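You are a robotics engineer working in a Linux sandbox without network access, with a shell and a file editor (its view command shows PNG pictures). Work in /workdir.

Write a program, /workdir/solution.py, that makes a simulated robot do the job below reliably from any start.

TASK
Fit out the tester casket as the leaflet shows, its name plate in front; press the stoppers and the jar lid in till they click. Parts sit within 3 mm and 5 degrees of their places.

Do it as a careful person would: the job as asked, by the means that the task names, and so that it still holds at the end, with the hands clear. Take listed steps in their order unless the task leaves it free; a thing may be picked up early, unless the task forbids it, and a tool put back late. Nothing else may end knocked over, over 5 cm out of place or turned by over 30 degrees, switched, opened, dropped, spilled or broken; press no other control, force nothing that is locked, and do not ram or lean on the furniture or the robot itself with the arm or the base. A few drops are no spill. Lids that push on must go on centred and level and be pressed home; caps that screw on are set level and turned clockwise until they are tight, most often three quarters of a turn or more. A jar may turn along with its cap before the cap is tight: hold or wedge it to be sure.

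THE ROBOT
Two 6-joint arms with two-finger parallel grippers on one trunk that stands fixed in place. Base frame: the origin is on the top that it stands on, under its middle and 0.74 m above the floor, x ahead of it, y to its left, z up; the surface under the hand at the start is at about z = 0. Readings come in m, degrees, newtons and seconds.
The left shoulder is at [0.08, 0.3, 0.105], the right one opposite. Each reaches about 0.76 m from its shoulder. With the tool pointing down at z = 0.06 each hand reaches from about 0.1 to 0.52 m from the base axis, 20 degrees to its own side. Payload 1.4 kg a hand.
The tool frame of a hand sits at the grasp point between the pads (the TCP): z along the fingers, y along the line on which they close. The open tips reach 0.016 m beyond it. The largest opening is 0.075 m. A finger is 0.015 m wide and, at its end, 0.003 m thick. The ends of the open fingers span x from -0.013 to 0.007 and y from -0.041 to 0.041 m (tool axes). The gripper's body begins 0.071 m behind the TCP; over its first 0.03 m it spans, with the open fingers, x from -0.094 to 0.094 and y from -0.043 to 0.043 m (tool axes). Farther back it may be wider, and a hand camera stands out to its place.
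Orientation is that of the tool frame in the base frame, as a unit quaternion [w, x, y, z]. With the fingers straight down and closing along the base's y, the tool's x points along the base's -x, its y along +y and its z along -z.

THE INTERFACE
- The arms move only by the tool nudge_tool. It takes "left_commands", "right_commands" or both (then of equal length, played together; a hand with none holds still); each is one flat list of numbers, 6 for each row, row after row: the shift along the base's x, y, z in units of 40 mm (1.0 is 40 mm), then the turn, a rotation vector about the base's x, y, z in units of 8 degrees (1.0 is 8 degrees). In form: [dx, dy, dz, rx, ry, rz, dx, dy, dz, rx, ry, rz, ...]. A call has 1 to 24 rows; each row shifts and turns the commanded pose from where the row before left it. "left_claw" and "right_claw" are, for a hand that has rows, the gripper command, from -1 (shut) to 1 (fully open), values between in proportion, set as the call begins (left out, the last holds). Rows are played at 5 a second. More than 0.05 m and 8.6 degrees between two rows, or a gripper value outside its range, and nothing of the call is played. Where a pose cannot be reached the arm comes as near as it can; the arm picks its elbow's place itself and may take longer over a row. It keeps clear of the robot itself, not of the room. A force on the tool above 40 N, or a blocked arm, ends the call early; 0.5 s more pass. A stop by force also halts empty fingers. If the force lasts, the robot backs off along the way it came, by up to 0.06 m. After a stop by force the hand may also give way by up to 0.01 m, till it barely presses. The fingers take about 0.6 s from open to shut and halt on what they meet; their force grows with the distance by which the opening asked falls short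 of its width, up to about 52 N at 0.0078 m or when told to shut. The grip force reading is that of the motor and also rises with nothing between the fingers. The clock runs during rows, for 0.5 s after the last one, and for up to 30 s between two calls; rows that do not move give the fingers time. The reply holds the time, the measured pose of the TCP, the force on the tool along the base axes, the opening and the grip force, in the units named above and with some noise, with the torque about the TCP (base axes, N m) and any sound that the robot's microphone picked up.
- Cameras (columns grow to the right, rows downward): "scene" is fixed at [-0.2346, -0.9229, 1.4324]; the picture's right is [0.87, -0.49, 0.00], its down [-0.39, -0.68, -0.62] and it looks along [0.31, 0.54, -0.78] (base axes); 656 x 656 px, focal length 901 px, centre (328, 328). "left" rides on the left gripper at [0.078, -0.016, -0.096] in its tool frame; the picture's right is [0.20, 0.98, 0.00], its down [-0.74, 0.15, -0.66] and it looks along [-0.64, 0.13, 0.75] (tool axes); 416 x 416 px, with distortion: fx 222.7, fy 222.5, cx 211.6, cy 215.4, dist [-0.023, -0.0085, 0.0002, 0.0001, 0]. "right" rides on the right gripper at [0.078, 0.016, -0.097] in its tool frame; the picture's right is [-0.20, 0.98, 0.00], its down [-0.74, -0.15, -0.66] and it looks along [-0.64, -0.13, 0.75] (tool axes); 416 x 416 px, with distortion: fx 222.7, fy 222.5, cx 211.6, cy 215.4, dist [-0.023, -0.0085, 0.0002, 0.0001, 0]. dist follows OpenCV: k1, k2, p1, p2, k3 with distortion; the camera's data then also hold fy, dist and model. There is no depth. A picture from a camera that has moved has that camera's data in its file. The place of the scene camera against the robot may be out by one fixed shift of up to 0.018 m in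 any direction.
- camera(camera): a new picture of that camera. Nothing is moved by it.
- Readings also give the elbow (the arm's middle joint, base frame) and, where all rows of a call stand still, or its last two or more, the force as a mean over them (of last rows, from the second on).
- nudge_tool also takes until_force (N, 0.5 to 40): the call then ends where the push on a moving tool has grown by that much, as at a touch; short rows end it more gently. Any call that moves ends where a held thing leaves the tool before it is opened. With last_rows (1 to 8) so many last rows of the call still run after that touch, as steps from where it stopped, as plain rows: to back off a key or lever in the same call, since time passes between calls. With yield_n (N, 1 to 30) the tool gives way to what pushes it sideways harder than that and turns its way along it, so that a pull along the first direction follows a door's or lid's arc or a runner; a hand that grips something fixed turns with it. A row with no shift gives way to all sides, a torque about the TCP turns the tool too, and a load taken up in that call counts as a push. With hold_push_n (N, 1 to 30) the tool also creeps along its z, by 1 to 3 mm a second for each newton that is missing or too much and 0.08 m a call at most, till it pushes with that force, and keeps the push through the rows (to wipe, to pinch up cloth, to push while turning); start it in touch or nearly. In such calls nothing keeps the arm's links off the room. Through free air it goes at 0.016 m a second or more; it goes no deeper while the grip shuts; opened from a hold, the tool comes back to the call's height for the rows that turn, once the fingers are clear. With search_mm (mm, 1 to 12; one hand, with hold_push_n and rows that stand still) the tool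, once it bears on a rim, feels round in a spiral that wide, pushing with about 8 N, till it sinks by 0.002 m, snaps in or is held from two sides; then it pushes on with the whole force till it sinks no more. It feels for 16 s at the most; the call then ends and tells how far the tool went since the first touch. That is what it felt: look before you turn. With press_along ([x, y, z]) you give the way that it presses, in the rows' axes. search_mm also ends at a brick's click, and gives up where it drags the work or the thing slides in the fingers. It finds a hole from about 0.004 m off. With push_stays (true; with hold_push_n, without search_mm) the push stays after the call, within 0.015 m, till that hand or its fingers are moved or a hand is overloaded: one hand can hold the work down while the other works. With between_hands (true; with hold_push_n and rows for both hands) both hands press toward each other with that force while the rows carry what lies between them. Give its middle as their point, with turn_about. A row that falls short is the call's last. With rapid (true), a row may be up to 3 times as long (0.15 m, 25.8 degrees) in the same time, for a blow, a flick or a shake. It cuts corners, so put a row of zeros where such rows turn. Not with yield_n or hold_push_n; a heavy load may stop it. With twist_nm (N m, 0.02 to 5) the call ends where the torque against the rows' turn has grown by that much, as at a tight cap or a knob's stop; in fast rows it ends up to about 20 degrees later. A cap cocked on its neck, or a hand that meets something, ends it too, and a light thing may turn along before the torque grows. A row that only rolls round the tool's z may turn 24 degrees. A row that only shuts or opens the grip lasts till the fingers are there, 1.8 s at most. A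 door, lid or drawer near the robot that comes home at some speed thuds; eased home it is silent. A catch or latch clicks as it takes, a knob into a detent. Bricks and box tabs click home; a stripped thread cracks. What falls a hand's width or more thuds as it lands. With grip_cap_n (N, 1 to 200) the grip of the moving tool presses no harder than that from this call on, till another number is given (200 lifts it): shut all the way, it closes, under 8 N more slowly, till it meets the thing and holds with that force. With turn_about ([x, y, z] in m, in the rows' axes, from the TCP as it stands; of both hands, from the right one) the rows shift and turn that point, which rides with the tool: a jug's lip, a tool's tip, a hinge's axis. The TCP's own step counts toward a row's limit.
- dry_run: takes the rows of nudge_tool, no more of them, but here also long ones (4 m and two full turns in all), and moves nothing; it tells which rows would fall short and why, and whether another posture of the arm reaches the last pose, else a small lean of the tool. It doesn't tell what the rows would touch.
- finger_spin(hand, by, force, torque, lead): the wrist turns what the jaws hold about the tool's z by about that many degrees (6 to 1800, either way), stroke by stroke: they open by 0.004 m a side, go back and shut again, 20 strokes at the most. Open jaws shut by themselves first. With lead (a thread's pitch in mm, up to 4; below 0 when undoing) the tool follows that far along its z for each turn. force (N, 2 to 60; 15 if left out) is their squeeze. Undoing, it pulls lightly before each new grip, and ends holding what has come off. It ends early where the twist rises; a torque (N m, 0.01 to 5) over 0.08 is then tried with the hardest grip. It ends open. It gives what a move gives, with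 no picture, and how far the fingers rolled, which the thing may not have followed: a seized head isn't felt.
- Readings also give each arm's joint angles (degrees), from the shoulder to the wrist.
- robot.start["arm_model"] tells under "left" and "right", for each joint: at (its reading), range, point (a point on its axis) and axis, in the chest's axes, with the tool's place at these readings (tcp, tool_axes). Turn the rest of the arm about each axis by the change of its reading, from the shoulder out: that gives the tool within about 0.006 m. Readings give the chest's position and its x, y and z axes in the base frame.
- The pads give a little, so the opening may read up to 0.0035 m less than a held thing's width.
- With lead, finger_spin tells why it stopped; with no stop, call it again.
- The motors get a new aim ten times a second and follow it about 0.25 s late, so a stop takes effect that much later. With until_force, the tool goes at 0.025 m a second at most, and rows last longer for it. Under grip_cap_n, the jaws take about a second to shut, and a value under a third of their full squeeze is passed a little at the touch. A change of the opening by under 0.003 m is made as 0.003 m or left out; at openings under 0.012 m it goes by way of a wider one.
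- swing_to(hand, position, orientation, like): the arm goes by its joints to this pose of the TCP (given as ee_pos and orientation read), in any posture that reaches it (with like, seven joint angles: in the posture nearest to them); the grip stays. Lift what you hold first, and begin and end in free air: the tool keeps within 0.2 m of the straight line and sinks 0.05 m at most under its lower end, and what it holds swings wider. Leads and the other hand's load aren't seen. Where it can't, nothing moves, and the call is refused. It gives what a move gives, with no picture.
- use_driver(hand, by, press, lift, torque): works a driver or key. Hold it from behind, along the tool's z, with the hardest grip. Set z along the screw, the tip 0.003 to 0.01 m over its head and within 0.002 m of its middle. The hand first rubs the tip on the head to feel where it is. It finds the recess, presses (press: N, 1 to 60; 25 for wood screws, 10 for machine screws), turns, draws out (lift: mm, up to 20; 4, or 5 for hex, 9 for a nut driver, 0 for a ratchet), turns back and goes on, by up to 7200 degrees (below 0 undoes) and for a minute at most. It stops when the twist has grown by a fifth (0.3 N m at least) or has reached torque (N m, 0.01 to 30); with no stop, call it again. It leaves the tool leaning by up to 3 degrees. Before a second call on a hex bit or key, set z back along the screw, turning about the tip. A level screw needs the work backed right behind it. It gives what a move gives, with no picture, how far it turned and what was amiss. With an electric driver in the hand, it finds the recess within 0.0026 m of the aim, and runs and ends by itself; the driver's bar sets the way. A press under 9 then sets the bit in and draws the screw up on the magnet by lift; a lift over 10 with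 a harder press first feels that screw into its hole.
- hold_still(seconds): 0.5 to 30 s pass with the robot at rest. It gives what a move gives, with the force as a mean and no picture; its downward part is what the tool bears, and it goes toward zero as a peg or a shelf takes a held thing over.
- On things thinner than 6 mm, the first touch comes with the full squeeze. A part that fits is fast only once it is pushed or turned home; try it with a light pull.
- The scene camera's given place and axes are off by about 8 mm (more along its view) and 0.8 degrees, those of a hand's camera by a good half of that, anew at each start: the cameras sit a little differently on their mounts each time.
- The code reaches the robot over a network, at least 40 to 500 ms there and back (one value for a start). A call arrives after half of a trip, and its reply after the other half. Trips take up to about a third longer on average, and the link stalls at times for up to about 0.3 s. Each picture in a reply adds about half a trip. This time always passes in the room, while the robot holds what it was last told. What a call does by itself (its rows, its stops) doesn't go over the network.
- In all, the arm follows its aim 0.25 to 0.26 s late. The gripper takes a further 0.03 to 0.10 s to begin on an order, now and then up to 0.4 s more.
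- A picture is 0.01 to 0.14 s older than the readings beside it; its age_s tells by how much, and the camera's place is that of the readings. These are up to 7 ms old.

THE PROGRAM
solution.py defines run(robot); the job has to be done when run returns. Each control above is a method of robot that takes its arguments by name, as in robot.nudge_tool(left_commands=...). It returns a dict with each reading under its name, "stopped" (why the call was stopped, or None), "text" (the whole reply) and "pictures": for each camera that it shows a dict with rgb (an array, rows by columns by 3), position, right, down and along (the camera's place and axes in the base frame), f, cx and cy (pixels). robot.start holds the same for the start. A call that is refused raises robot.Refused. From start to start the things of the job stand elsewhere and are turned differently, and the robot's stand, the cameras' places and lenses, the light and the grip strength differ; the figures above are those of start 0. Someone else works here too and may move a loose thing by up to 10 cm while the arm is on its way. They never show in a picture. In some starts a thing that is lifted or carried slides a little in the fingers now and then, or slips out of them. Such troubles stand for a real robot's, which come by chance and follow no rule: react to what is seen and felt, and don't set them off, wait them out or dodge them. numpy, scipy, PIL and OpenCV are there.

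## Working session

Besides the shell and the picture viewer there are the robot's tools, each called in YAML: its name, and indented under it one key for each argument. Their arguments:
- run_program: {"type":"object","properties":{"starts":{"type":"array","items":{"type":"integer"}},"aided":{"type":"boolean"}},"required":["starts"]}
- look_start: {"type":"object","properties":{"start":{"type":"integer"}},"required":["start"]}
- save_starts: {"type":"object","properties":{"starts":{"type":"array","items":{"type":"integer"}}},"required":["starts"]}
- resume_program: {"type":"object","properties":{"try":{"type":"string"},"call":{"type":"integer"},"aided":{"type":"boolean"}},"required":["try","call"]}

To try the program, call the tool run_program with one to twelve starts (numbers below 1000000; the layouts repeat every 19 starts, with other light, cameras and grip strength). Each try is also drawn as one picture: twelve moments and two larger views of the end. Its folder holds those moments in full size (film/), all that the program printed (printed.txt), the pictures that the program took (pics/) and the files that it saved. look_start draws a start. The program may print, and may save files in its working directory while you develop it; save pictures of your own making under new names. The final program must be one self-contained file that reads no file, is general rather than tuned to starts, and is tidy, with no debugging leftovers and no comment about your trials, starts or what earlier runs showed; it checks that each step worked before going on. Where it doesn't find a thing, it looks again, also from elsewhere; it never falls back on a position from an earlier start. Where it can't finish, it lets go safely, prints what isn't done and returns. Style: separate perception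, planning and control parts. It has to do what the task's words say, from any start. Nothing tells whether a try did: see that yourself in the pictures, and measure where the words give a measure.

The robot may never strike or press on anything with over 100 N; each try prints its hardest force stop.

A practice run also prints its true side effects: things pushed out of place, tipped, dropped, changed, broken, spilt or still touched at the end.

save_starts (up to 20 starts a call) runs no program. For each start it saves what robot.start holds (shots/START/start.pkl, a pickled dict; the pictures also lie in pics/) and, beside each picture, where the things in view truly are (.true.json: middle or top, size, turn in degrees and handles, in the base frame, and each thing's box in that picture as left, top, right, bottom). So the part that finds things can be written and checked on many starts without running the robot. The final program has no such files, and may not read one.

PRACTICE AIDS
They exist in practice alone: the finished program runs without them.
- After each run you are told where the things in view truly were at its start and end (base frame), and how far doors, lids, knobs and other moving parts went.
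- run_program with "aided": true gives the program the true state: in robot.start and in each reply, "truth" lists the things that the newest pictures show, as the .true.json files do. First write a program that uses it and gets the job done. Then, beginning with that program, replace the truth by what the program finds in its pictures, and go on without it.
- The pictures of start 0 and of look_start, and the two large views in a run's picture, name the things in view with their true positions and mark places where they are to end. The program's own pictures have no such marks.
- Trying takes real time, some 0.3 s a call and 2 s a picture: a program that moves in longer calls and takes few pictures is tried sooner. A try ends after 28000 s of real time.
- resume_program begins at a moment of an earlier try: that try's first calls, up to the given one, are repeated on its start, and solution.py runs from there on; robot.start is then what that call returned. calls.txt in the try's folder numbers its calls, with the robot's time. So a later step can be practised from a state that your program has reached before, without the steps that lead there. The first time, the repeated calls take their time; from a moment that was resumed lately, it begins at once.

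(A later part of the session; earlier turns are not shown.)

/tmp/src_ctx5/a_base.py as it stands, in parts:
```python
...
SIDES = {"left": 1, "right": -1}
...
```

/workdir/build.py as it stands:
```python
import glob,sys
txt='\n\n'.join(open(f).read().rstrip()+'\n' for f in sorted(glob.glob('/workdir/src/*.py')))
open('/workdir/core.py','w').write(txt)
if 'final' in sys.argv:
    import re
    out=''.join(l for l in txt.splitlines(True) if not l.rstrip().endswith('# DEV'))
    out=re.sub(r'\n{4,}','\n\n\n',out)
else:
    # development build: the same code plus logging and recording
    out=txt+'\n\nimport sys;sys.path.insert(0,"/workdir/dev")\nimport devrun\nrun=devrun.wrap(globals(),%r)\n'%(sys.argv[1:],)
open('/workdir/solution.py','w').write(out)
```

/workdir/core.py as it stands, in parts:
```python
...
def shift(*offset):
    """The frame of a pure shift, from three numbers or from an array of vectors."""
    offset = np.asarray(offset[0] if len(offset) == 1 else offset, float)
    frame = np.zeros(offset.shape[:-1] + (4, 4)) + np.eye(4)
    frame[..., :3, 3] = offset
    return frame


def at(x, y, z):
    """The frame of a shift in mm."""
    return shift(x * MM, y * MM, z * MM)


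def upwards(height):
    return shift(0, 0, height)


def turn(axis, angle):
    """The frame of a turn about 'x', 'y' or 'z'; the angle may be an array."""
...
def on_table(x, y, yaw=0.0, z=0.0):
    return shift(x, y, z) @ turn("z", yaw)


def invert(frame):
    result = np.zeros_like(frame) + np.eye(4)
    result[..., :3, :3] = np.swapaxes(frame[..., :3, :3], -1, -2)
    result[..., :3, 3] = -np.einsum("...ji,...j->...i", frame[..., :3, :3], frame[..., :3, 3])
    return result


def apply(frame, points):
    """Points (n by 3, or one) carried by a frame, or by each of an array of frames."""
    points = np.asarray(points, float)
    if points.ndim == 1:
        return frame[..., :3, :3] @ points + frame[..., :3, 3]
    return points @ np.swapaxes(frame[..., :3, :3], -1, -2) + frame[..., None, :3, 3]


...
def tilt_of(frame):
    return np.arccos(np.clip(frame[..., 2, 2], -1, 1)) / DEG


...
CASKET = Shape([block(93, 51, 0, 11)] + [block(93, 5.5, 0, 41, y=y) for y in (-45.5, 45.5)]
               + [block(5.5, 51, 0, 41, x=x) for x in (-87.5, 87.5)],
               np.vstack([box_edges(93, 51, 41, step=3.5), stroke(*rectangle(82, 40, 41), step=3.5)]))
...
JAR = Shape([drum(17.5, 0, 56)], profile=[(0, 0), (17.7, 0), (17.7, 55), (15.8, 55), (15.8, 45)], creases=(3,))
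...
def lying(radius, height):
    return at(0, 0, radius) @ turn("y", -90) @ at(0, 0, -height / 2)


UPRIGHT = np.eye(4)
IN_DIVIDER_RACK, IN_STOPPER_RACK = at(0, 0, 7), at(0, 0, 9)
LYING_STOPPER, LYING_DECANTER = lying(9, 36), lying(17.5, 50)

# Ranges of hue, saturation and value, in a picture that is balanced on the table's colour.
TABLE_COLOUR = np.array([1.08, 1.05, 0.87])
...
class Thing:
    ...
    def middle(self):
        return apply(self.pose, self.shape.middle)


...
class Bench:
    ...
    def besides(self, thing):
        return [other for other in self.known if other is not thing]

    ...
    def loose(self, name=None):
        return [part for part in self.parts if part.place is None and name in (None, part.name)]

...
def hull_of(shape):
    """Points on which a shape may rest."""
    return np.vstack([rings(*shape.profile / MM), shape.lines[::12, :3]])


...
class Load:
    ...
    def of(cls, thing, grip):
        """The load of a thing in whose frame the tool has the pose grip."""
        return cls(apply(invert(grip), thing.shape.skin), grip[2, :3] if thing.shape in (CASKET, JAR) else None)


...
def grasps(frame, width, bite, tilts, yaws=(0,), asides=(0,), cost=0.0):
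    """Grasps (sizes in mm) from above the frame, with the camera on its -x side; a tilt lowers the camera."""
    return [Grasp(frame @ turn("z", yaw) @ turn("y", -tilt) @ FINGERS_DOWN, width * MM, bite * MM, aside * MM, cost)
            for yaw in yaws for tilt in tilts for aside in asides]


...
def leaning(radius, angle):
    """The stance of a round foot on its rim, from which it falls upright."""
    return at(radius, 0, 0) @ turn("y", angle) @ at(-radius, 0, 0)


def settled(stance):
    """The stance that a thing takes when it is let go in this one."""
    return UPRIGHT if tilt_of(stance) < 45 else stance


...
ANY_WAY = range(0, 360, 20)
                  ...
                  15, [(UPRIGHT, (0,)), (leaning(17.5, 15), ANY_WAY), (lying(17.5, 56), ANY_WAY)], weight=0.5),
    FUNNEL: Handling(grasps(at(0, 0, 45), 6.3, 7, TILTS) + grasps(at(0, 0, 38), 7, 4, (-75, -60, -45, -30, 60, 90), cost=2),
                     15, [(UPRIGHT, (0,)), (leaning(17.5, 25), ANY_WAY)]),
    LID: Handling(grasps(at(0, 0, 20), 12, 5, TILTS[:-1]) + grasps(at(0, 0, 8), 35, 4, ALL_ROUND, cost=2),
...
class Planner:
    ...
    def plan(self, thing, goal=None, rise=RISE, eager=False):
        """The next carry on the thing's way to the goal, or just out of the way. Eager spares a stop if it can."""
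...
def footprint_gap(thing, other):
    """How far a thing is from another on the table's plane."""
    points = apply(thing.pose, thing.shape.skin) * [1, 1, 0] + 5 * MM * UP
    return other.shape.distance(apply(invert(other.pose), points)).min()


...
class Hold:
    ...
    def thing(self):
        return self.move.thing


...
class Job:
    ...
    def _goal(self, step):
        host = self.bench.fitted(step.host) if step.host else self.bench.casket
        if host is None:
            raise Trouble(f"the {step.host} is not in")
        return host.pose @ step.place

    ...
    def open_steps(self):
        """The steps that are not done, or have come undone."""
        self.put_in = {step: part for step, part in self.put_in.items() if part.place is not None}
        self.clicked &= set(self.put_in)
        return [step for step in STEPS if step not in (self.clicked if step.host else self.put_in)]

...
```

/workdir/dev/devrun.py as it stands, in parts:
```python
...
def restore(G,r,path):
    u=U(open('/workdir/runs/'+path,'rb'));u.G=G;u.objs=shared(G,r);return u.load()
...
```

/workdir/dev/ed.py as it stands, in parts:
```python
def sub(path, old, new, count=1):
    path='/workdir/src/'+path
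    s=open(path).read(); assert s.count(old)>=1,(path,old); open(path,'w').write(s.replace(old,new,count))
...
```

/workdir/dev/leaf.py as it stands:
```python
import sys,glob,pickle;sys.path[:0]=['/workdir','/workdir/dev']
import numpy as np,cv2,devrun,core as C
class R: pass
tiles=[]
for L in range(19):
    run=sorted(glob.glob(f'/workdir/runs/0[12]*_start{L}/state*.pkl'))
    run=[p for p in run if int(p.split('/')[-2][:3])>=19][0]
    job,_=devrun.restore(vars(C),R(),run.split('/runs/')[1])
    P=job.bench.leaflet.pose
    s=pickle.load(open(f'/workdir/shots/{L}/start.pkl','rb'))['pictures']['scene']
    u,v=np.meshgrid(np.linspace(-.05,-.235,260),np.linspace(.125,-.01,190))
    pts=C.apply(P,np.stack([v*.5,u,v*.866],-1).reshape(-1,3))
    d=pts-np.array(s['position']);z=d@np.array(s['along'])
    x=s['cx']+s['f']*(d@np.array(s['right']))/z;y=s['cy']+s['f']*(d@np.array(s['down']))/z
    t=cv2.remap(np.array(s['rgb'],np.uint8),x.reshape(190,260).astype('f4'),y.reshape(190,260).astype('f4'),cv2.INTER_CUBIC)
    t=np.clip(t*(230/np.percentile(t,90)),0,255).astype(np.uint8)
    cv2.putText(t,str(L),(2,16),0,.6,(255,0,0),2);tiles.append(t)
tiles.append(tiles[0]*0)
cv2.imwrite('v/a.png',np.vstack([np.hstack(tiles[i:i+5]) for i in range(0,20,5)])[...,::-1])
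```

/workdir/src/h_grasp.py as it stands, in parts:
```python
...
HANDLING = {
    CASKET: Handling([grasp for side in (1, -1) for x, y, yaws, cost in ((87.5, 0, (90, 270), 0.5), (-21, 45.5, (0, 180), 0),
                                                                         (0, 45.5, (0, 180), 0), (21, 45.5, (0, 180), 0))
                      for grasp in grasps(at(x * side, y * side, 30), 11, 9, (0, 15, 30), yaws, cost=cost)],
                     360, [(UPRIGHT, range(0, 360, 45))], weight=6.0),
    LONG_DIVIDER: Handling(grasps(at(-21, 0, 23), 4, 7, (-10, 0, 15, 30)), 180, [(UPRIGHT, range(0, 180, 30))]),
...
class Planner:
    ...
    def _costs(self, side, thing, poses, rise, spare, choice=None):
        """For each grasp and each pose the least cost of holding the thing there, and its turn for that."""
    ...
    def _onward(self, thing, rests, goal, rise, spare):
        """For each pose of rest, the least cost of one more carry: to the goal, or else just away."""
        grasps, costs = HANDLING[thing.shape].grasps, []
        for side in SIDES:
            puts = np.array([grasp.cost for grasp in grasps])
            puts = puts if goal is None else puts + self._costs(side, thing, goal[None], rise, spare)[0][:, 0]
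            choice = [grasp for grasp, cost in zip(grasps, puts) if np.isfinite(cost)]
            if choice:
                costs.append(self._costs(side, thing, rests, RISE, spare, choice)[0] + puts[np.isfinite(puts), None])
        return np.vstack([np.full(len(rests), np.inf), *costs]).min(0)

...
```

```bash
cd /workdir && sed -i 's/^    P=job.bench.leaflet.pose/    P=job.bench.leaflet.pose\n    if P is None: print(L,run,[t.name for t in job.bench.missing]);P=C.on_table(.55,0,0)/' dev/leaf.py && python3 dev/leaf.py
```

```text
0 /workdir/runs/020_start0/state0003.pkl ['casket', 'leaflet', 'divider rack', 'stopper rack', 'long divider', 'short divider', 'short divider', 'short divider', 'red decanter', 'green decanter', 'blue decanter', 'purple decanter', 'yellow decanter', 'white decanter', 'jar', 'funnel', 'lid', 'stopper', 'stopper', 'stopper', 'stopper', 'stopper', 'stopper']
1 /workdir/runs/020_start1/state0003.pkl ['casket', 'leaflet', 'divider rack', 'stopper rack', 'long divider', 'short divider', 'short divider', 'short divider', 'red decanter', 'green decanter', 'blue decanter', 'purple decanter', 'yellow decanter', 'white decanter', 'jar', 'funnel', 'lid', 'stopper', 'stopper', 'stopper', 'stopper', 'stopper', 'stopper']
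2 /workdir/runs/020_start2/state0003.pkl ['casket', 'leaflet', 'divider rack', 'stopper rack', 'long divider', 'short divider', 'short divider', 'short divider', 'red decanter', 'green decanter', 'blue decanter', 'purple decanter', 'yellow decanter', 'white decanter', 'jar', 'funnel', 'lid', 'stopper', 'stopper', 'stopper', 'stopper', 'stopper', 'stopper']
3 /workdir/runs/020_start3/state0003.pkl ['casket', 'leaflet', 'divider rack', 'stopper rack', 'long divider', 'short divider', 'short divider', 'short divider', 'red decanter', 'green decanter', 'blue decanter', 'purple decanter', 'yellow decanter', 'white decanter', 'jar', 'funnel', 'lid', 'stopper', 'stopper', 'stopper', 'stopper', 'stopper', 'stopper']
4 /workdir/runs/020_start4/state0003.pkl ['casket', 'leaflet', 'divider rack', 'stopper rack', 'long divider', 'short divider', 'short divider', 'short divider', 'red decanter', 'green decanter', 'blue decanter', 'purple decanter', 'yellow decanter', 'white decanter', 'jar', 'funnel', 'lid', 'stopper', 'stopper', 'stopper', 'stopper', 'stopper', 'stopper']
5 /workdir/runs/020_start5/state0003.pkl ['casket', 'leaflet', 'divider rack', 'stopper rack', 'long divider', 'short divider', 'short divider', 'short divider', 'red decanter', 'green decanter', 'blue decanter', 'purple decanter', 'yellow decanter', 'white decanter', 'jar', 'funnel', 'lid', 'stopper', 'stopper', 'stopper', 'stopper', 'stopper', 'stopper']
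8 /workdir/runs/019_start8/state0003.pkl ['casket', 'leaflet', 'divider rack', 'stopper rack', 'long divider', 'short divider', 'short divider', 'short divider', 'red decanter', 'green decanter', 'blue decanter', 'purple decanter', 'yellow decanter', 'white decanter', 'jar', 'funnel', 'lid', 'stopper', 'stopper', 'stopper', 'stopper', 'stopper', 'stopper']
```

View /workdir/v/a.png

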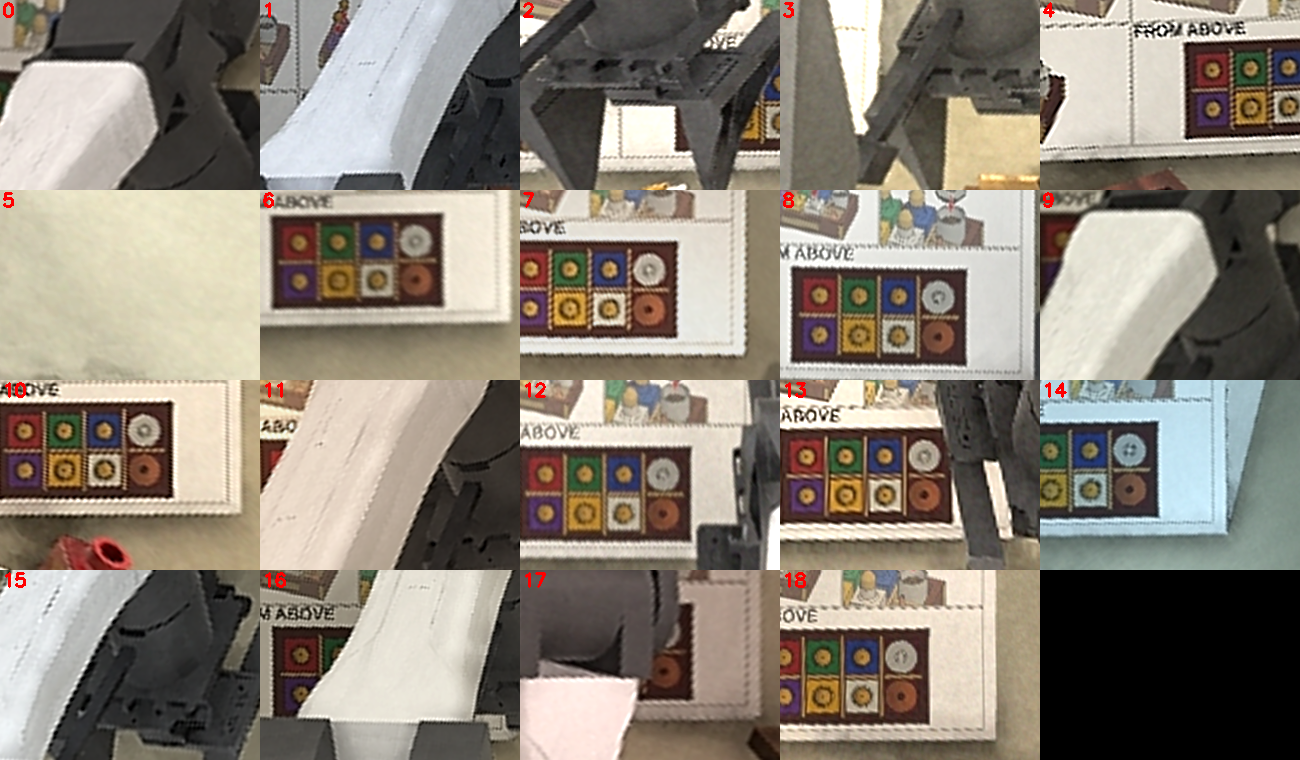

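```bash
cd /workdir; cat src/c_vision.py | sed -n 75,184p; for n in lid stopper funnel jar decanter divider; do echo $n; cat runs/02[123]_start*/log.txt | grep -B1 " in .*$n" | grep "measure .*$n" | sed 's/.*measure [a-z ]*//' | awk '{printf "%s/%s ",$1,$2}' | tr ' ' '\n' | sort | head -12 | tr '\n' ' '; echo; done; grep "measure lid" runs/023_start14/log.txt | tail -12 | cut -c1-90
```

```text
        """For each direction, the distance of every pixel from an edge that runs that way."""
        if self._distances is None:
            image = cv2.GaussianBlur(np.log(self.smooth + self.dim), (0, 0), 0.6)
            gx, gy = cv2.Sobel(image, cv2.CV_32F, 1, 0) / 8, cv2.Sobel(image, cv2.CV_32F, 0, 1) / 8
            even, odd = (gx * gx - gy * gy).mean(2), 2 * (gx * gy).mean(2)
            angle, strength = np.arctan2(odd, even) / 2, np.sqrt(np.hypot(even, odd))
            rows, columns = np.indices(angle.shape, np.float32)
            ridge = strength > 0.03
            for sign in (1, -1):
                ridge &= strength >= cv2.remap(strength, columns + sign * np.cos(angle),
                                               rows + sign * np.sin(angle), cv2.INTER_LINEAR)
            layers = [ridge & (np.cos(2 * (angle - k * np.pi / self.DIRECTIONS)) > 0.8) for k in range(self.DIRECTIONS)]
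            self._distances = np.stack([cv2.distanceTransform((~layer).astype(np.uint8), cv2.DIST_L2, 3)
                                        for layer in layers])
        return self._distances


@dataclass
class Fit:
    """A model laid on a picture."""

    pose: np.ndarray
    information: np.ndarray  # what the picture alone tells about a twist of the pose
    support: float  # the share of the visible edge points that lie on an edge
    count: int  # how many edge points were visible
    surprise: float  # how far the pose is from the expected one, in standard deviations
    tint: float = 1.0  # how well the colours inside the edges are the thing's

    @property
    def merit(self):
        """Near 1 for a thing that is plainly there, under 0.5 for one that is not."""
        return self.support * min(1.0, self.count / 22) * min(1.0, self.tint / 0.35)


def edge_pixels(view, edges, poses):
    """Where edge points fall in the picture, and the edges' normals there."""
    pixels = view.project(apply(poses, edges[:, :3]))
    along = unit(view.project(apply(poses, edges[:, :3] + 2e-4 * edges[:, 3:6])) - pixels)
    return pixels, along[..., ::-1] * [-1, 1]


def rough_scores(view, edges, poses, blur):
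    """How well each of many poses puts the edges on like-directed edges of the picture."""
    pixels, normals = edge_pixels(view, edges, poses)
    layer = np.rint(heading(normals) / 180 * view.DIRECTIONS).astype(int) % view.DIRECTIONS
    index = np.clip(np.rint(pixels), 0, len(view.clear) - 1).astype(int)
    near = np.exp(-0.5 * (view.edge_distances()[layer, index[..., 1], index[..., 0]] / blur) ** 2)
    return np.where(view.clear[index[..., 1], index[..., 0]], near, 0.35).mean(-1)


def seek_edges(view, pixels, normals, reach):
    """Offsets along the normals to the likeliest edge, and its contrast."""
    steps = np.arange(-reach - 1, reach + 1.01, 0.5)
    line = pixels[:, None] + steps[:, None] * normals[:, None]
    sideways = (normals[:, ::-1] * [1, -1])[:, None]
    profile = view.colours(np.stack([line - sideways, line, line + sideways], 2)).mean(2)
    change = profile[:, 2:] - profile[:, :-2]
    slope = np.linalg.norm(change, axis=-1)
    contrast = np.linalg.norm(change / (profile[:, 1:-1] + view.dim), axis=-1)[:, 1:-1]
    before, middle, after = slope[:, :-2], slope[:, 1:-1], slope[:, 2:]
    contrast = contrast * ((middle >= before) & (middle > after))
    offsets = steps[2:-2] + 0.25 * (before - after) / np.minimum(before - 2 * middle + after, -1e-6)
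    best = np.arange(len(pixels)), (np.sqrt(contrast) * np.exp(-0.5 * (steps[2:-2] / reach) ** 2)).argmax(1)
    return np.clip(offsets[best], -reach - 1, reach + 1), contrast[best]


def refine(view, model, expected, covariance, start=None, reaches=(3, 2, 1.5, 1.5)):
    """Pull a model onto the picture's edges. model(pose) gives its visible edge points."""
    twist = np.zeros(6) if start is None else start.copy()
    stiffness = np.linalg.inv(covariance)
    nudges = np.vstack([np.zeros(6), 1e-5 * np.eye(6)])
    for reach in reaches:
        pose = expected @ from_twist(twist)
        edges = model(pose)
        edges = edges[view.lookup(view.clear, view.project(apply(pose, edges[:, :3])))]
        if len(edges) < 8:
            return Fit(expected, np.zeros((6, 6)), 0.0, len(edges), 0.0)
        pixels, normals = edge_pixels(view, edges, pose)
        offsets, contrast = seek_edges(view, pixels, normals, reach)
        found = pixels + offsets[:, None] * normals
        trust = np.clip(contrast / 0.08 - 0.4, 0, 1) * min(1.0, 60 / len(edges)) / (reach / 3) ** 2
        for _ in range(3):
            trial = view.project(apply(expected @ from_twist(twist + nudges), edges[:, :3]))
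            misses = ((trial - found) * normals).sum(-1)
            slopes = (misses[1:] - misses[0]).T / 1e-5
            weights = trust / (1 + (misses[0] * 2.5 / reach) ** 2) ** 2
            information = slopes.T @ (slopes * weights[:, None])
            twist -= np.linalg.solve(information + stiffness, slopes.T @ (weights * misses[0]) + stiffness @ twist)
    support = np.mean((np.abs(misses[0]) < 0.8) & (contrast > 0.05))
    return Fit(expected @ from_twist(twist), information, support, len(edges), np.sqrt(twist @ stiffness @ twist))


def locate(view, model, expected, covariance, tint=None, samples=2400, keep=4):
    """Search all round the expected pose, then refine the best few guesses. tint(poses) rates their colours."""
    edges = model(expected)
    if len(edges) < 8:
        return Fit(expected, np.zeros((6, 6)), 0.0, 0, 0.0)
    edges = edges[np.linspace(0, len(edges) - 1, min(80, len(edges))).astype(int)]
    random, root = np.random.default_rng(0), np.linalg.cholesky(covariance)
    guesses = np.zeros((1, 6))
    for scatter, blur, share in ((1.2, 2.2, 1.0), (0.3, 1.5, 0.5), (0.1, 1.2, 0.25)):
        guesses = np.repeat(guesses, int(samples * share) // len(guesses), 0)
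        guesses = guesses + scatter * random.normal(size=guesses.shape)
        poses = expected @ from_twist(guesses @ root.T)
        scores = rough_scores(view, edges, poses, blur) + (0.4 * tint(poses) if tint else 0)
        guesses = guesses[np.argsort(0.003 * (guesses**2).sum(1) - scores)[:30]]
    fits = [refine(view, model, expected, covariance, start) for start in [*(guesses[:keep] @ root.T), None]]
    for fit in fits if tint else ():
        fit.tint = tint(fit.pose)
    return max(fits, key=lambda fit: fit.support * min(1.0, fit.count / 30) + 0.4 * fit.tint - 0.004 * fit.surprise**2)
lid
0.64/0.70 0.80/0.98 0.81/0.98 0.82/0.97 0.82/0.98 0.83/0.98 0.84/0.98 0.85/0.95 0.86/0.75 0.86/0.98 0.87/0.92 0.87/0.97 
stopper
0.62/0.89 0.65/0.85 0.65/0.98 0.67/0.78 0.67/0.79 0.69/0.73 0.69/0.75 0.69/0.77 0.69/0.84 0.70/0.78 0.70/0.91 0.71/0.80 
funnel
0.79/0.88 0.84/0.76 0.87/0.91 0.88/0.67 0.88/0.94 0.91/0.91 0.91/0.96 0.92/0.84 0.94/0.69 0.95/0.94 
jar
0.62/0.97 0.76/0.97 0.81/0.97 0.83/0.94 0.84/0.93 0.86/0.59 0.90/0.87 0.90/0.90 0.91/0.96 0.95/0.97 
decanter
0.66/0.75 0.69/0.79 0.69/0.91 0.70/0.76 0.70/0.79 0.71/0.86 0.71/0.88 0.71/0.93 0.72/0.71 0.72/0.86 0.73/0.84 0.74/0.74 
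divider
0.84/0.68 0.84/0.83 0.86/0.96 0.88/0.92 0.88/0.97 0.90/0.81 0.90/0.86 0.92/0.97 0.93/0.87 0.93/0.89 0.93/0.91 0.93/0.97 
1461 measure lid 0.62 0.59 102 [2.9 1.4 0.0] [-0.186 -0.343 0.001]
1467 measure lid 0.57 0.48 88 [0.235 -0.480 -0.037] [0.150 0.254 -0.001]
1471 measure lid 0.63 0.57 102 [0.587 -0.482 -0.592] [-0.063 -0.020 0.000]
1497 measure lid 0.75 0.43 81 [-3.3 0.1 0.3] [0.278 -0.036 0.001]
1501 measure lid 0.50 0.53 102 [1.0 0.1 0.8] [-0.278 -0.076 0.001]
1524 measure lid 0.70 0.61 83 [0.7 -1.9 0.5] [0.027 0.111 -0.000]
1528 measure lid 0.49 0.59 102 [2.1 0.1 -1.2] [-0.110 -0.085 0.001]
1529 measure lid 0.49 0.63 102 [0.098 -0.063 -0.602] [0.086 -0.162 0.000]
1533 measure lid 0.52 0.67 101 [-0.2 1.2 -1.5] [-0.021 -0.366 0.003]
1538 measure lid 0.52 0.44 102 [0.4 -1.2 0.8] [-0.040 0.294 0.001]
1543 measure lid 0.39 0.70 101 [0.7 -2.2 0.2] [-0.012 0.031 0.001]
1544 measure lid 0.57 0.52 102 [1.5 0.7 -0.4] [0.123 -0.135 0.003]
```

```bash
cd /workdir && for r in 023_start15 023_start16; do grep -n "funnel" runs/$r/log.txt | grep -v measure | head -20 | cut -c1-140; ls runs/$r | grep state | tr '\n' ' '; done; sed -n 95,175p src/b_shapes.py
```

```text
45:72 find funnel [0.482 0.389] -0.00 0.88 0.82
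167:275 STEP funnel (t 539 cpu 50)
168:275 plan funnel left 0.65 True tilt 15.00 0.00 [0.482 0.389] [0.192 -0.062]
171:288 took funnel [1.0 -0.1 0.7 0.1 0.2 0.0]
173:291 DROP funnel [0.382 0.165 0.108]
176:296 LOST funnel [0.382 0.164 0.107]
177:307 find funnel [0.394 0.259] 0.00 0.76 0.50
178:307 fallen funnel 0.60 [0.394 0.272 0.011] [0.1 0.9 -0.3] 0.82
179:307 fallen funnel 0.10 [0.506 0.072 0.070] [-0.561 0.394 0.728] 0.37
180:307 fallen funnel 0.07 [0.239 0.368 0.051] [0.2 0.4 -0.9] 0.26
181:307 fallen funnel 0.05 [0.207 0.045 0.049] [-0.6 0.1 -0.8] 0.00
182:317 fallen funnel 0.65 [0.395 0.271 0.015] [0.1 1.0 -0.3] 0.73
183:317 FOUND funnel [0.395 0.271 0.015] [0.1 1.0 -0.3] True |T [0.394 0.271 0.010] -172 105
184:317 STEP funnel (t 608 cpu 62)
185:317 TROUBLE no way to carry the funnel
186:319 STEP funnel (t 614 cpu 62)
187:319 TROUBLE no way to carry the funnel
188:321 STEP funnel (t 617 cpu 62)
189:321 TROUBLE no way to carry the funnel
190:323 STEP funnel (t 620 cpu 62)
state0072.pkl state0141.pkl state0173.pkl state0207.pkl state0239.pkl state0275.pkl state0317.pkl state0319.pkl state0321.pkl state0323.pkl state0324.pkl state0325.pkl state0326.pkl state0327.pkl state0328.pkl state0329.pkl state0330.pkl 42:77 find funnel [0.431 0.300] -0.00 0.83 0.86
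188:348 STEP funnel (t 672 cpu 60)
189:348 plan funnel left 0.37 True tilt 0.00 0.00 [0.431 0.300] [0.191 -0.062]
192:360 took funnel [0.3 -0.0 0.1 -0.0 0.0 -0.1]
194:363 DROP funnel [0.284 0.007 0.080]
197:368 LOST funnel [0.284 0.007 0.080]
198:380 find funnel [0.383 0.073] -0.00 0.84 0.58
199:380 fallen funnel 0.61 [0.398 0.073 0.011] [0.8 0.5 -0.3] 0.90
200:380 fallen funnel 0.25 [0.498 -0.184 0.060] [-0.2 0.4 0.9] 0.00
201:380 fallen funnel 0.08 [0.486 -0.121 0.060] [-0.602 -0.196 0.774] 0.00
202:380 fallen funnel 0.07 [0.486 -0.127 0.060] [-0.619 0.260 0.741] 0.00
203:380 fallen funnel 0.07 [0.260 -0.069 0.044] [0.0 -0.9 -0.4] 0.21
204:390 fallen funnel 0.62 [0.398 0.074 0.011] [0.8 0.5 -0.3] 0.93
205:390 FOUND funnel [0.398 0.074 0.011] [0.8 0.5 -0.3] True |T [0.397 0.073 0.010] -46 106
206:390 STEP funnel (t 747 cpu 72)
207:390 TROUBLE no way to carry the funnel
208:392 STEP funnel (t 753 cpu 72)
209:392 TROUBLE no way to carry the funnel
210:394 STEP funnel (t 756 cpu 72)
211:394 TROUBLE no way to carry the funnel
state0077.pkl state0103.pkl state0215.pkl state0250.pkl state0285.pkl state0318.pkl state0348.pkl state0390.pkl state0392.pkl state0394.pkl state0396.pkl state0397.pkl state0398.pkl state0399.pkl state0400.pkl state0401.pkl state0402.pkl state0403.pkl 
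        def facing(index, angles):
            (r0, z0), (r1, z1) = self.profile[index:index + 2]
            return (z1 - z0) * (away * np.cos(angles - towards) - r0) - (r1 - r0) * (eye[2] - z0) > 0

        for index, ((r0, z0), (r1, z1)) in enumerate(zip(self.profile[:-1], self.profile[1:])):
            cosine = (r0 + (r1 - r0) * (eye[2] - z0) / (z1 - z0)) / away if z1 > z0 else 2
            for angle in towards + np.arccos(cosine) * np.array([1, -1]) if abs(cosine) < 1 else ():
                outward = np.array([np.cos(angle), np.sin(angle), 0])
                yield stroke((r0 * outward + z0 * UP) / MM, (r1 * outward + z1 * UP) / MM, step=1.5)
            if index:
                angles = np.linspace(0, 2 * np.pi, int(r0 / (0.25 * MM)), endpoint=False)
                below, above = facing(index - 1, angles), facing(index, angles)
                angles = angles[below | above if index in self.creases else below != above]
                cos, sin = np.cos(angles), np.sin(angles)
                yield np.c_[r0 * cos, r0 * sin, z0 + 0 * cos, -sin, cos, 0 * cos]


def panel(half_length, slots=()):
    """A divider, with slots in its top edge."""
    stops = [-half_length] + [slot + side * 2.35 for slot in slots for side in (-1, 1)] + [half_length]
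    lines = [stroke((-half_length, y, 0), (half_length, y, 0), step=4) for y in (-2, 2)]
    lines += [stroke((x, y, 0), (x, y, 30), step=6) for x in (-half_length, half_length) for y in (-2, 2)]
    lines += [stroke((x0, y, 30), (x1, y, 30)) for x0, x1 in zip(stops[::2], stops[1::2]) for y in (-2, 2)]
    lines += [stroke((x, -2.6, 30), (x, 2.6, 30), step=1) for x in stops]
    return Shape([block(half_length, 2, 0, 30)], np.vstack(lines))


FLOOR, RIM = 10.5 * MM, 41 * MM
CASKET = Shape([block(93, 51, 0, 11)] + [block(93, 5.5, 0, 41, y=y) for y in (-45.5, 45.5)]
               + [block(5.5, 51, 0, 41, x=x) for x in (-87.5, 87.5)],
               np.vstack([box_edges(93, 51, 41, step=3.5), stroke(*rectangle(82, 40, 41), step=3.5)]))
LONG_DIVIDER, SHORT_DIVIDER = panel(85.5, (-42, 0, 42)), panel(43.5)
DECANTER = Shape([block(17.5, 17.5, 0, 45, rounding=2), drum(11.5, 45, 49), drum(9.5, 49, 63)],
                 box_edges(16.8, 16.8, 44.5, step=2),
                 [(11.7, 46), (9, 49), (9, 60), (9.6, 61), (9.6, 63), (5.8, 63), (5.5, 58)], creases=(5,), bevel=1.5)
JAR = Shape([drum(17.5, 0, 56)], profile=[(0, 0), (17.7, 0), (17.7, 55), (15.8, 55), (15.8, 45)], creases=(3,))
FUNNEL = Shape([drum(17.5, 0, 8), drum(14, 8, 16), drum(9, 16, 26), drum(4, 26, 56)],
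               profile=[(0, 0), (17.7, 0), (17.7, 3), (4, 27.5), (2.7, 55.7), (0, 55.7)], creases=(4,))
LID = Shape([drum(17.5, 0, 13), drum(6, 13, 27)],
            profile=[(0, 8), (17.6, 8), (17.6, 9), (6, 13), (6, 24.2), (4, 26.2), (0, 26.7)])
STOPPER = Shape([drum(5.5, 0, 11.5), drum(9, 11.5, 26), drum(7, 26, 32), drum(3, 32, 38.5)],
                profile=[(0, 0), (3.9, 0), (5.3, 2), (5.3, 11.4), (8.4, 11.4), (8.4, 25), (6.5, 29.5), (2.3, 34.5),
                         (0.5, 38.5)], creases=(3,))

DIVIDER_RACK = Shape([block(104, 60, 0, 18)], box_edges(104, 60, 18, step=5))
STOPPER_RACK = Shape([block(126, 19, 0, 20)], box_edges(126, 19, 20, step=5))
LEAFLET = Shape([block(80 - 0.29 * low, 215, low, high, x=80 + 0.29 * low)
                 for low, high in itertools.pairwise((0, 20, 50, 90, 140, 200, 270))],
                stroke((60, 212, 104), (0, 212, 0), (0, -212, 0), (60, -212, 104), step=5))
ARM_FOOT = Shape([block(38, 102, 0, 6), drum(42, 0, 130)])
POLE = Shape([drum(56, 0, 60), drum(30, 60, 200)])

# Room that a hand has to keep out of: round the robot's own parts, and where things may be that are not found yet.
ROUND_FOOT = Shape([block(52, 116, 0, 42, rounding=20), drum(50, 0, 150)])
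ROUND_POLE = Shape([drum(58, 0, 60), drum(52, 60, 400)])
ROUND_PARKED_ARM = Shape([drum(70, 0, 480), block(150, 90, 110, 480, x=130)])
OVER_TABLE = Shape([block(450, 700, 0, 66, x=300)])
BEFORE_LEAFLET = Shape([block(200, 420, 0, 400, x=650)])
BACK_WALL = Shape([block(50, 800, 0, 800, x=750)])

# Cuts through a finger: z, the x of its heel, and the y of its inner and outer face less half the opening.
FINGER_CUTS = np.array([(15.5, -3.5, -0.15, 2.4), (-14, -29.8, 0.6, 7.6), (-29, -46, 1.4, 13.9), (-42, -68, 2.2, 19.4),
                        (-51, -98, 2.8, 24.5), (-68, -98, 3.5, 25)])
FINGER_FRONT = 6.4
FINGER_CORNERS = np.array([[(x, y, z) for x in (heel, FINGER_FRONT) for y in (inner, outer)]
                           for z, heel, inner, outer in FINGER_CUTS])
FINGER_EDGES = np.vstack([stroke(*FINGER_CORNERS[:2, 0], step=2), stroke(*FINGER_CORNERS[:4, 3], step=2)])
FINGER_SKIN = np.vstack([FINGER_CORNERS[0] * MM] + [
    stroke(*(share * FINGER_CORNERS[:, face] + (1 - share) * FINGER_CORNERS[:, face + 2]), step=step)[:, :3]
    for face in (0, 1) for share, step in ((0, 7), (0.35, 12), (0.7, 12), (1, 7))])
HAND_BODY = Shape([block(54, 62, -100, -66, x=-44)])
HAND_BALLS = np.array([(x, y, -84, 19) for x in (-80, -44, -8) for y in (-40, 0, 40)]
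                      + [(-44, 0, -115, 32), (-44, 0, -145, 32), (-44, 0, -175, 40), (10, 0, -120, 12),
                         (35, 0, -116, 16), (60, 0, -112, 20)]) * MM


def both_fingers(points, opening):
    """Points (or edge points) of one finger, laid out for both in the tool's frame."""
    points = points + np.eye(points.shape[-1])[1] * opening / 2
    return np.concatenate([points, points * np.tile([1, -1, 1], points.shape[-1] // 3)])
```

```bash
cd /workdir && cat > dev/mc.py <<'EOF'
"""mc.py name stance [n] : can the planner bring a part that lies at random spots to its goal"""
import sys,glob,time;sys.path[:0]=['/workdir','/workdir/dev']
import numpy as np,devrun,core as C
from core import at,turn
class R: pass
def rest(shape,tilt):
    p=turn('y',tilt)@C.shift(-shape.middle);return C.upwards(-C.apply(p,C.hull_of(shape))[:,2].min())@p
name,tilt=sys.argv[1],float(sys.argv[2]);n=int(sys.argv[3]);rng=np.random.default_rng(1);res=[];t0=time.time()
runs=['022_start9','022_start10','022_start11','022_start12','023_start17','021_start7']
for k in range(n):
    run=runs[k%6]
    L=[l for l in open(f'/workdir/runs/{run}/log.txt') if ' STEP ' in l and l.split(' STEP ')[1].startswith(name)][0]
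    job,_=devrun.restore(vars(C),R(),'%s/state%04d.pkl'%(run,int(L.split()[0])))
    step=job.open_steps()[0];th=job.bench.loose(step.part)[0];goal=job._goal(step)
    while True:
        spot=C.on_table(rng.uniform(.1,.45),rng.uniform(-.35,.35),rng.uniform(0,360));th.stance=rest(th.shape,tilt);th.pose=spot@th.stance;th.fallen=True
        if min(C.footprint_gap(th,o) for o in job.bench.besides(th)+job.bench.stands)>.004: break
    seq=[];xy=th.middle[:2].round(2)
    try:
        for i in range(6):
            m=job.planner.plan(th,goal,step.mouth+.02,i>0);seq.append('%d/%s'%(m.grasp.tilt,'G' if m.stance is None else '%d'%C.tilt_of(m.stance)))
            if m.stance is None: break
            th.stance,th.fallen=C.settled(m.stance),False;th.pose=m.end@C.invert(m.stance)@th.stance
    except C.Stuck: seq.append('STUCK')
    res.append(seq[-1].endswith('G'));print(xy,' '.join(seq),end=' | ')
print('\n==',name,tilt,sum(res),'of',n,'%.0fs'%(time.time()-t0))
EOF
python3 build.py; python3 dev/mc.py funnel 105 12; python3 dev/mc.py lid 140 8;  python3 dev/mc.py jar 90 8
```

```text
Traceback (most recent call last):
  File "/workdir/dev/mc.py", line 14, in <module>
    step=job.open_steps()[0];th=job.bench.loose(step.part)[0];goal=job._goal(step)
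                                ~~~~~~~~~~~~~~~~~~~~~~~~~~^^^
IndexError: list index out of range
Traceback (most recent call last):
  File "/workdir/dev/mc.py", line 14, in <module>
    step=job.open_steps()[0];th=job.bench.loose(step.part)[0];goal=job._goal(step)
                                ~~~~~~~~~~~~~~~~~~~~~~~~~~^^^
IndexError: list index out of range
Traceback (most recent call last):
  File "/workdir/dev/mc.py", line 14, in <module>
    step=job.open_steps()[0];th=job.bench.loose(step.part)[0];goal=job._goal(step)
                                ~~~~~~~~~~~~~~~~~~~~~~~~~~^^^
IndexError: list index out of range
```

```bash
cd /workdir && sed -i 's/step=job.open_steps()\[0\];/step=next(s for s in C.STEPS if str(s).startswith(name));/' dev/mc.py; python3 dev/mc.py funnel 105 12; python3 dev/mc.py lid 140 8;  python3 dev/mc.py jar 90 8
```

```text
[0.28 0.32] STUCK | [ 0.43 -0.13] 59/25 0/G | [ 0.39 -0.06] STUCK | [0.11 0.18] STUCK | [0.44 0.16] 59/25 0/G | [ 0.2  -0.24] STUCK | [0.37 0.08] STUCK | [0.11 0.02] STUCK | [0.12 0.1 ] STUCK | [ 0.17 -0.29] STUCK | [ 0.2  -0.35] STUCK | [0.35 0.23] 59/25 0/G | 
== funnel 105.0 3 of 12 23s
[0.28 0.32] STUCK | [ 0.43 -0.13] STUCK | [ 0.39 -0.06] STUCK | [0.11 0.18] STUCK | [0.22 0.2 ] STUCK | [ 0.26 -0.26] STUCK | [0.44 0.16] STUCK | [ 0.2  -0.24] STUCK | 
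== lid 140.0 0 of 8 3s
[0.28 0.32] STUCK | [ 0.43 -0.13] STUCK | [ 0.39 -0.06] STUCK | [0.11 0.18] STUCK | [0.44 0.16] STUCK | [0.37 0.08] STUCK | [0.11 0.02] STUCK | [ 0.17 -0.29] STUCK | 
== jar 90.0 0 of 8 133s
```

```bash
cd /workdir && python3 - <<'EOF'
import sys;sys.path.insert(0,'dev')
from ed import sub
sub('src/h_grasp.py','''grasps(at(0, 0, 38), 7, 4, (-75, -60, -45, -30, 60, 90), cost=2),
                     15, [(UPRIGHT, (0,)), (leaning(17.5, 25), ANY_WAY)]),''','''grasps(at(0, 0, 36), 7, 3, (-75, -68, -60, -45, -30, 60, 68, 75, 90, 105), cost=2),
                     15, [(UPRIGHT, (0,)), (leaning(17.5, 38), ANY_WAY), (LYING_FUNNEL, ANY_WAY)]),''')
sub('src/e_bench.py','''LYING_STOPPER, LYING_DECANTER = lying(9, 36), lying(17.5, 50)
''','''LYING_STOPPER, LYING_DECANTER = lying(9, 36), lying(17.5, 50)
LYING_FUNNEL = at(0, 0, 11.5) @ turn("y", -105) @ at(0, 0, -24)
''')
sub('src/g_plan.py','''grip[2, :3] if thing.shape in (CASKET, JAR) else None)''','''grip[2, :3] if thing.shape in (CASKET, JAR) and thing.stance is UPRIGHT else None)''')
EOF
python3 build.py; python3 -c "
import core as C
print(C.apply(C.LYING_FUNNEL,C.hull_of(C.FUNNEL))[:,2].reshape(-1,8).min(1)*1000)"; python3 dev/mc.py funnel 105 12;  python3 dev/mc.py jar 90 6; python3 dev/mc.py "blue decanter" 90 12
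```

```text
[0.28 0.32] STUCK | [ 0.43 -0.13] 59/25 0/G | [ 0.39 -0.06] STUCK | [0.11 0.18] STUCK | [0.44 0.16] 59/25 0/G | [ 0.2  -0.24] STUCK | [0.37 0.08] STUCK | [0.11 0.02] STUCK | [0.12 0.1 ] STUCK | [ 0.17 -0.29] STUCK | [ 0.2  -0.35] STUCK | [0.35 0.23] 59/25 0/G | 
== funnel 105.0 3 of 12 26s
[0.28 0.32] STUCK | [ 0.43 -0.13] STUCK | [ 0.39 -0.06] STUCK | [0.11 0.18] STUCK | [0.44 0.16] STUCK | [0.37 0.08] STUCK | 
== jar 90.0 0 of 6 104s
[0.28 0.32] 90/90 90/90 90/90 90/90 90/90 90/90 | [ 0.43 -0.13] 44/0 15/G | [ 0.39 -0.06] 59/14 15/G | [0.11 0.18] 120/90 59/14 15/G | [0.44 0.16] 44/0 15/G | [ 0.2  -0.24] STUCK | [0.37 0.08] 59/14 15/G | [0.11 0.02] STUCK | [0.12 0.1 ] 59/14 15/G | [0.15 0.22] 59/14 15/G | [ 0.17 -0.29] 59/14 0/G | [0.4  0.26] 44/0 0/G | 
== blue decanter 90.0 9 of 12 61sTraceback (most recent call last):
  File "<stdin>", line 3, in <module>
  File "/workdir/dev/ed.py", line 3, in sub
    s=open(path).read(); assert s.count(old)>=1,(path,old); open(path,'w').write(s.replace(old,new,count))
      ~~~~^^^^^^
FileNotFoundError: [Errno 2] No such file or directory: '/workdir/src/src/h_grasp.py'
Traceback (most recent call last):
  File "<string>", line 3, in <module>
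    print(C.apply(C.LYING_FUNNEL,C.hull_of(C.FUNNEL))[:,2].reshape(-1,8).min(1)*1000)
                  ^^^^^^^^^^^^^^
AttributeError: module 'core' has no attribute 'LYING_FUNNEL'
```

```bash
cd /workdir && cat dev/ed.py && python3 - <<'EOF'
import sys;sys.path.insert(0,'dev')
from ed import sub
sub('h_grasp.py','''grasps(at(0, 0, 38), 7, 4, (-75, -60, -45, -30, 60, 90), cost=2),
                     15, [(UPRIGHT, (0,)), (leaning(17.5, 25), ANY_WAY)]),''','''grasps(at(0, 0, 36), 7, 3, (-75, -68, -60, -45, -30, 60, 68, 75, 90, 105), cost=2),
                     15, [(UPRIGHT, (0,)), (leaning(17.5, 38), ANY_WAY), (LYING_FUNNEL, ANY_WAY)]),''')
sub('e_bench.py','''LYING_STOPPER, LYING_DECANTER = lying(9, 36), lying(17.5, 50)
''','''LYING_STOPPER, LYING_DECANTER = lying(9, 36), lying(17.5, 50)
LYING_FUNNEL = at(0, 0, 11.5) @ turn("y", -105) @ at(0, 0, -24)
''')
sub('g_plan.py','''grip[2, :3] if thing.shape in (CASKET, JAR) else None)''','''grip[2, :3] if thing.shape in (CASKET, JAR) and thing.stance is UPRIGHT else None)''')
sub('h_grasp.py','''        """For each pose of rest, the least cost of one more carry: to the goal, or else just away."""
        grasps, costs = HANDLING[thing.shape].grasps, []
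        for side in SIDES:
            puts = np.array([grasp.cost for grasp in grasps])
            puts = puts if goal is None else puts + self._costs(side, thing, goal[None], rise, spare)[0][:, 0]
''','''        """For each pose of rest, the least cost of one more carry: to the goal, or else one that can stand the thing up."""
        grasps, costs = HANDLING[thing.shape].grasps, []
        for side in SIDES:
            ends = goal[None] if goal is not None else np.array([
                on_table(0.3, 0.2 * SIDES[side], yaw) @ stance for stance, yaws in HANDLING[thing.shape].rests[:2] for yaw in yaws])
            puts = self._costs(side, thing, ends, rise, spare)[0].min(1) + [grasp.cost for grasp in grasps]
''')
EOF
sed -n 1,3p /dev/null; sed -n '/^class Linkage/,/^def \|^class Shape/p' src/a_base.py | head -70
```

```text
def sub(path, old, new, count=1):
    path='/workdir/src/'+path
    s=open(path).read(); assert s.count(old)>=1,(path,old); open(path,'w').write(s.replace(old,new,count))
def cut(path, start, end, new):
    path='/workdir/src/'+path
    s=open(path).read(); a=s.index(start); b=s.index(end,a) if end else len(s); open(path,'w').write(s[:a]+new+s[b:])
class Linkage:
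    """Kinematics of one arm. Joints: swing, shoulder, elbow, pitch, side, roll."""

    FOOT, UPPER, FORE, WRIST = 0.02, 0.264, np.hypot(0.245, 0.06), 0.074
    CRANK = np.arctan2(0.06, 0.245) / DEG
    HAND = np.array([0.044, 0.0, 0.1663])
    LOW = np.array([-148.0, -88.0, 2.0, -88.0, -88.0, -118.0])
    HIGH = np.array([148.0, 118.0, 175.0, 88.0, 88.0, 118.0])

    def __init__(self, base):
        self.base = np.asarray(base, float)

    def links(self, q):
        """The frames of the shoulder, the elbow, the wrist and the hand's root."""
        swing, shoulder, elbow, pitch, side, roll = np.moveaxis(np.asarray(q, float), -1, 0)
        upper = shift(self.base) @ turn("z", swing) @ shift(self.FOOT, 0, 0) @ turn("y", shoulder)
        fore = upper @ shift(0, 0, self.UPPER) @ turn("y", elbow - self.CRANK)
        wrist = fore @ shift(0, 0, self.FORE) @ turn("y", pitch + self.CRANK - 180)
        hand = wrist @ shift(0, 0, -self.WRIST) @ turn("x", side) @ turn("z", roll) @ FINGERS_DOWN
        return upper, fore, wrist, hand

    def forward(self, q):
        return self.links(q)[3] @ shift(self.HAND)

    def inverse(self, tool):
        """Joint angles for tool poses; a pose out of reach gives an elbow beyond its range."""
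        root = apply(tool, -self.HAND) - self.base
        swing = heading(root)
        rest = turn("z", -swing) @ tool @ FINGERS_DOWN
        pitch = np.arctan2(rest[..., 0, 2], rest[..., 2, 2])
        side = -np.arcsin(np.clip(rest[..., 1, 2], -1, 1))
        roll = np.arctan2(rest[..., 1, 0], rest[..., 1, 1])
        out = np.hypot(root[..., 0], root[..., 1]) - self.FOOT + self.WRIST * np.sin(pitch)
        up = root[..., 2] + self.WRIST * np.cos(pitch)
        cosine = (out**2 + up**2 - self.UPPER**2 - self.FORE**2) / (2 * self.UPPER * self.FORE)
        bend = np.arccos(np.clip(cosine, -1, 1))
        lean = np.arctan2(out, up) - np.arctan2(self.FORE * np.sin(bend), self.UPPER + self.FORE * np.cos(bend))
        elbow = bend / DEG + self.CRANK
        wrist = 180 + (pitch - lean) / DEG - elbow
        return np.stack([swing, lean / DEG, np.where(cosine < 1, elbow, -90), wrist, side / DEG, roll / DEG], -1)

    def margin(self, q):
        """Degrees left to the nearest joint end; a nearly straight elbow counts as one."""
        ends = np.minimum(q - self.LOW, self.HIGH - q).min(-1)
        return np.minimum(ends, q[..., 2] - self.CRANK - 12)

    def torques(self, q, force, point):
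        """Joint torques from a force on the hand at a point (both in the base frame)."""
        upper, fore, wrist, hand = self.links(q)
        axes = np.stack([upper[..., :3, 1] * 0 + UP, upper[..., :3, 1], fore[..., :3, 1], wrist[..., :3, 1],
                         wrist[..., :3, 0], -hand[..., :3, 2]], -2)
        pivots = np.stack([upper[..., :3, 3] * 0 + self.base] + [f[..., :3, 3] for f in (upper, fore, wrist, hand, hand)], -2)
        return (axes * np.cross(np.asarray(point)[..., None, :] - pivots, force)).sum(-1)

    def weight_torques(self, q):
        upper, fore, wrist, hand = self.links(q)
        torques = self.torques(q, -9.8 * UP, apply(hand, [0.015, 0, 0.04]))
        torques[..., :2] += self.torques(q, -13 * UP, fore[..., :3, 3])[..., :2]
        torques[..., :3] += self.torques(q, -9.8 * UP, wrist[..., :3, 3])[..., :3]
        return torques
```

```bash
cd /workdir && python3 - <<'EOF'
import sys;sys.path.insert(0,'dev')
from ed import sub
sub('h_grasp.py','''        grasps, costs = HANDLING[thing.shape].grasps, []
        for side in SIDES:
            ends = goal[None] if goal is not None else np.array([
                on_table(0.3, 0.2 * SIDES[side], yaw) @ stance for stance, yaws in HANDLING[thing.shape].rests[:2] for yaw in yaws])
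            puts = self._costs(side, thing, ends, rise, spare)[0].min(1) + [grasp.cost for grasp in grasps]
''','''        grasps, costs = HANDLING[thing.shape].grasps, []
        for side in SIDES:
            puts = np.array([grasp.cost if goal is not None or grasp.tilt < 70 else np.inf for grasp in grasps])
            puts = puts if goal is None else puts + self._costs(side, thing, goal[None], rise, spare)[0][:, 0]
''')
EOF
python3 build.py; python3 -c "
import core as C
print(C.apply(C.LYING_FUNNEL,C.hull_of(C.FUNNEL))[:,2].reshape(-1,8).min(1)*1000)"; (python3 dev/mc.py funnel 105 12 > /tmp/a.txt &  python3 dev/mc.py "blue decanter" 90 12; wait; cat /tmp/a.txt)
```

```text
[17.71165708  0.61476996 -0.16168718  6.73043004  0.68743654  3.29543627]
[0.28 0.32] 90/90 44/0 15/G | [ 0.43 -0.13] 44/0 15/G | [ 0.39 -0.06] 59/14 15/G | [0.11 0.18] 120/90 59/14 15/G | [0.44 0.16] 44/0 15/G | [ 0.2  -0.24] STUCK | [0.37 0.08] 59/14 15/G | [0.11 0.02] STUCK | [0.12 0.1 ] 59/14 15/G | [0.15 0.22] 59/14 15/G | [ 0.17 -0.29] 59/14 0/G | [0.4  0.26] 44/0 0/G | 
== blue decanter 90.0 10 of 12 84s
[0.28 0.32] 105/105 75/38 0/G | [ 0.43 -0.13] 68/38 0/G | [ 0.39 -0.06] 75/38 0/G | [0.11 0.18] 105/105 75/38 0/G | [0.44 0.16] 75/38 0/G | [ 0.2  -0.24] 105/105 68/38 0/G | [0.37 0.08] 75/38 0/G | [0.11 0.02] STUCK | [0.12 0.1 ] 75/38 0/G | [ 0.17 -0.29] 105/105 75/38 0/G | [ 0.2  -0.35] 75/38 0/G | [0.35 0.23] 75/38 15/G | 
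== funnel 105.0 11 of 12 133s
```

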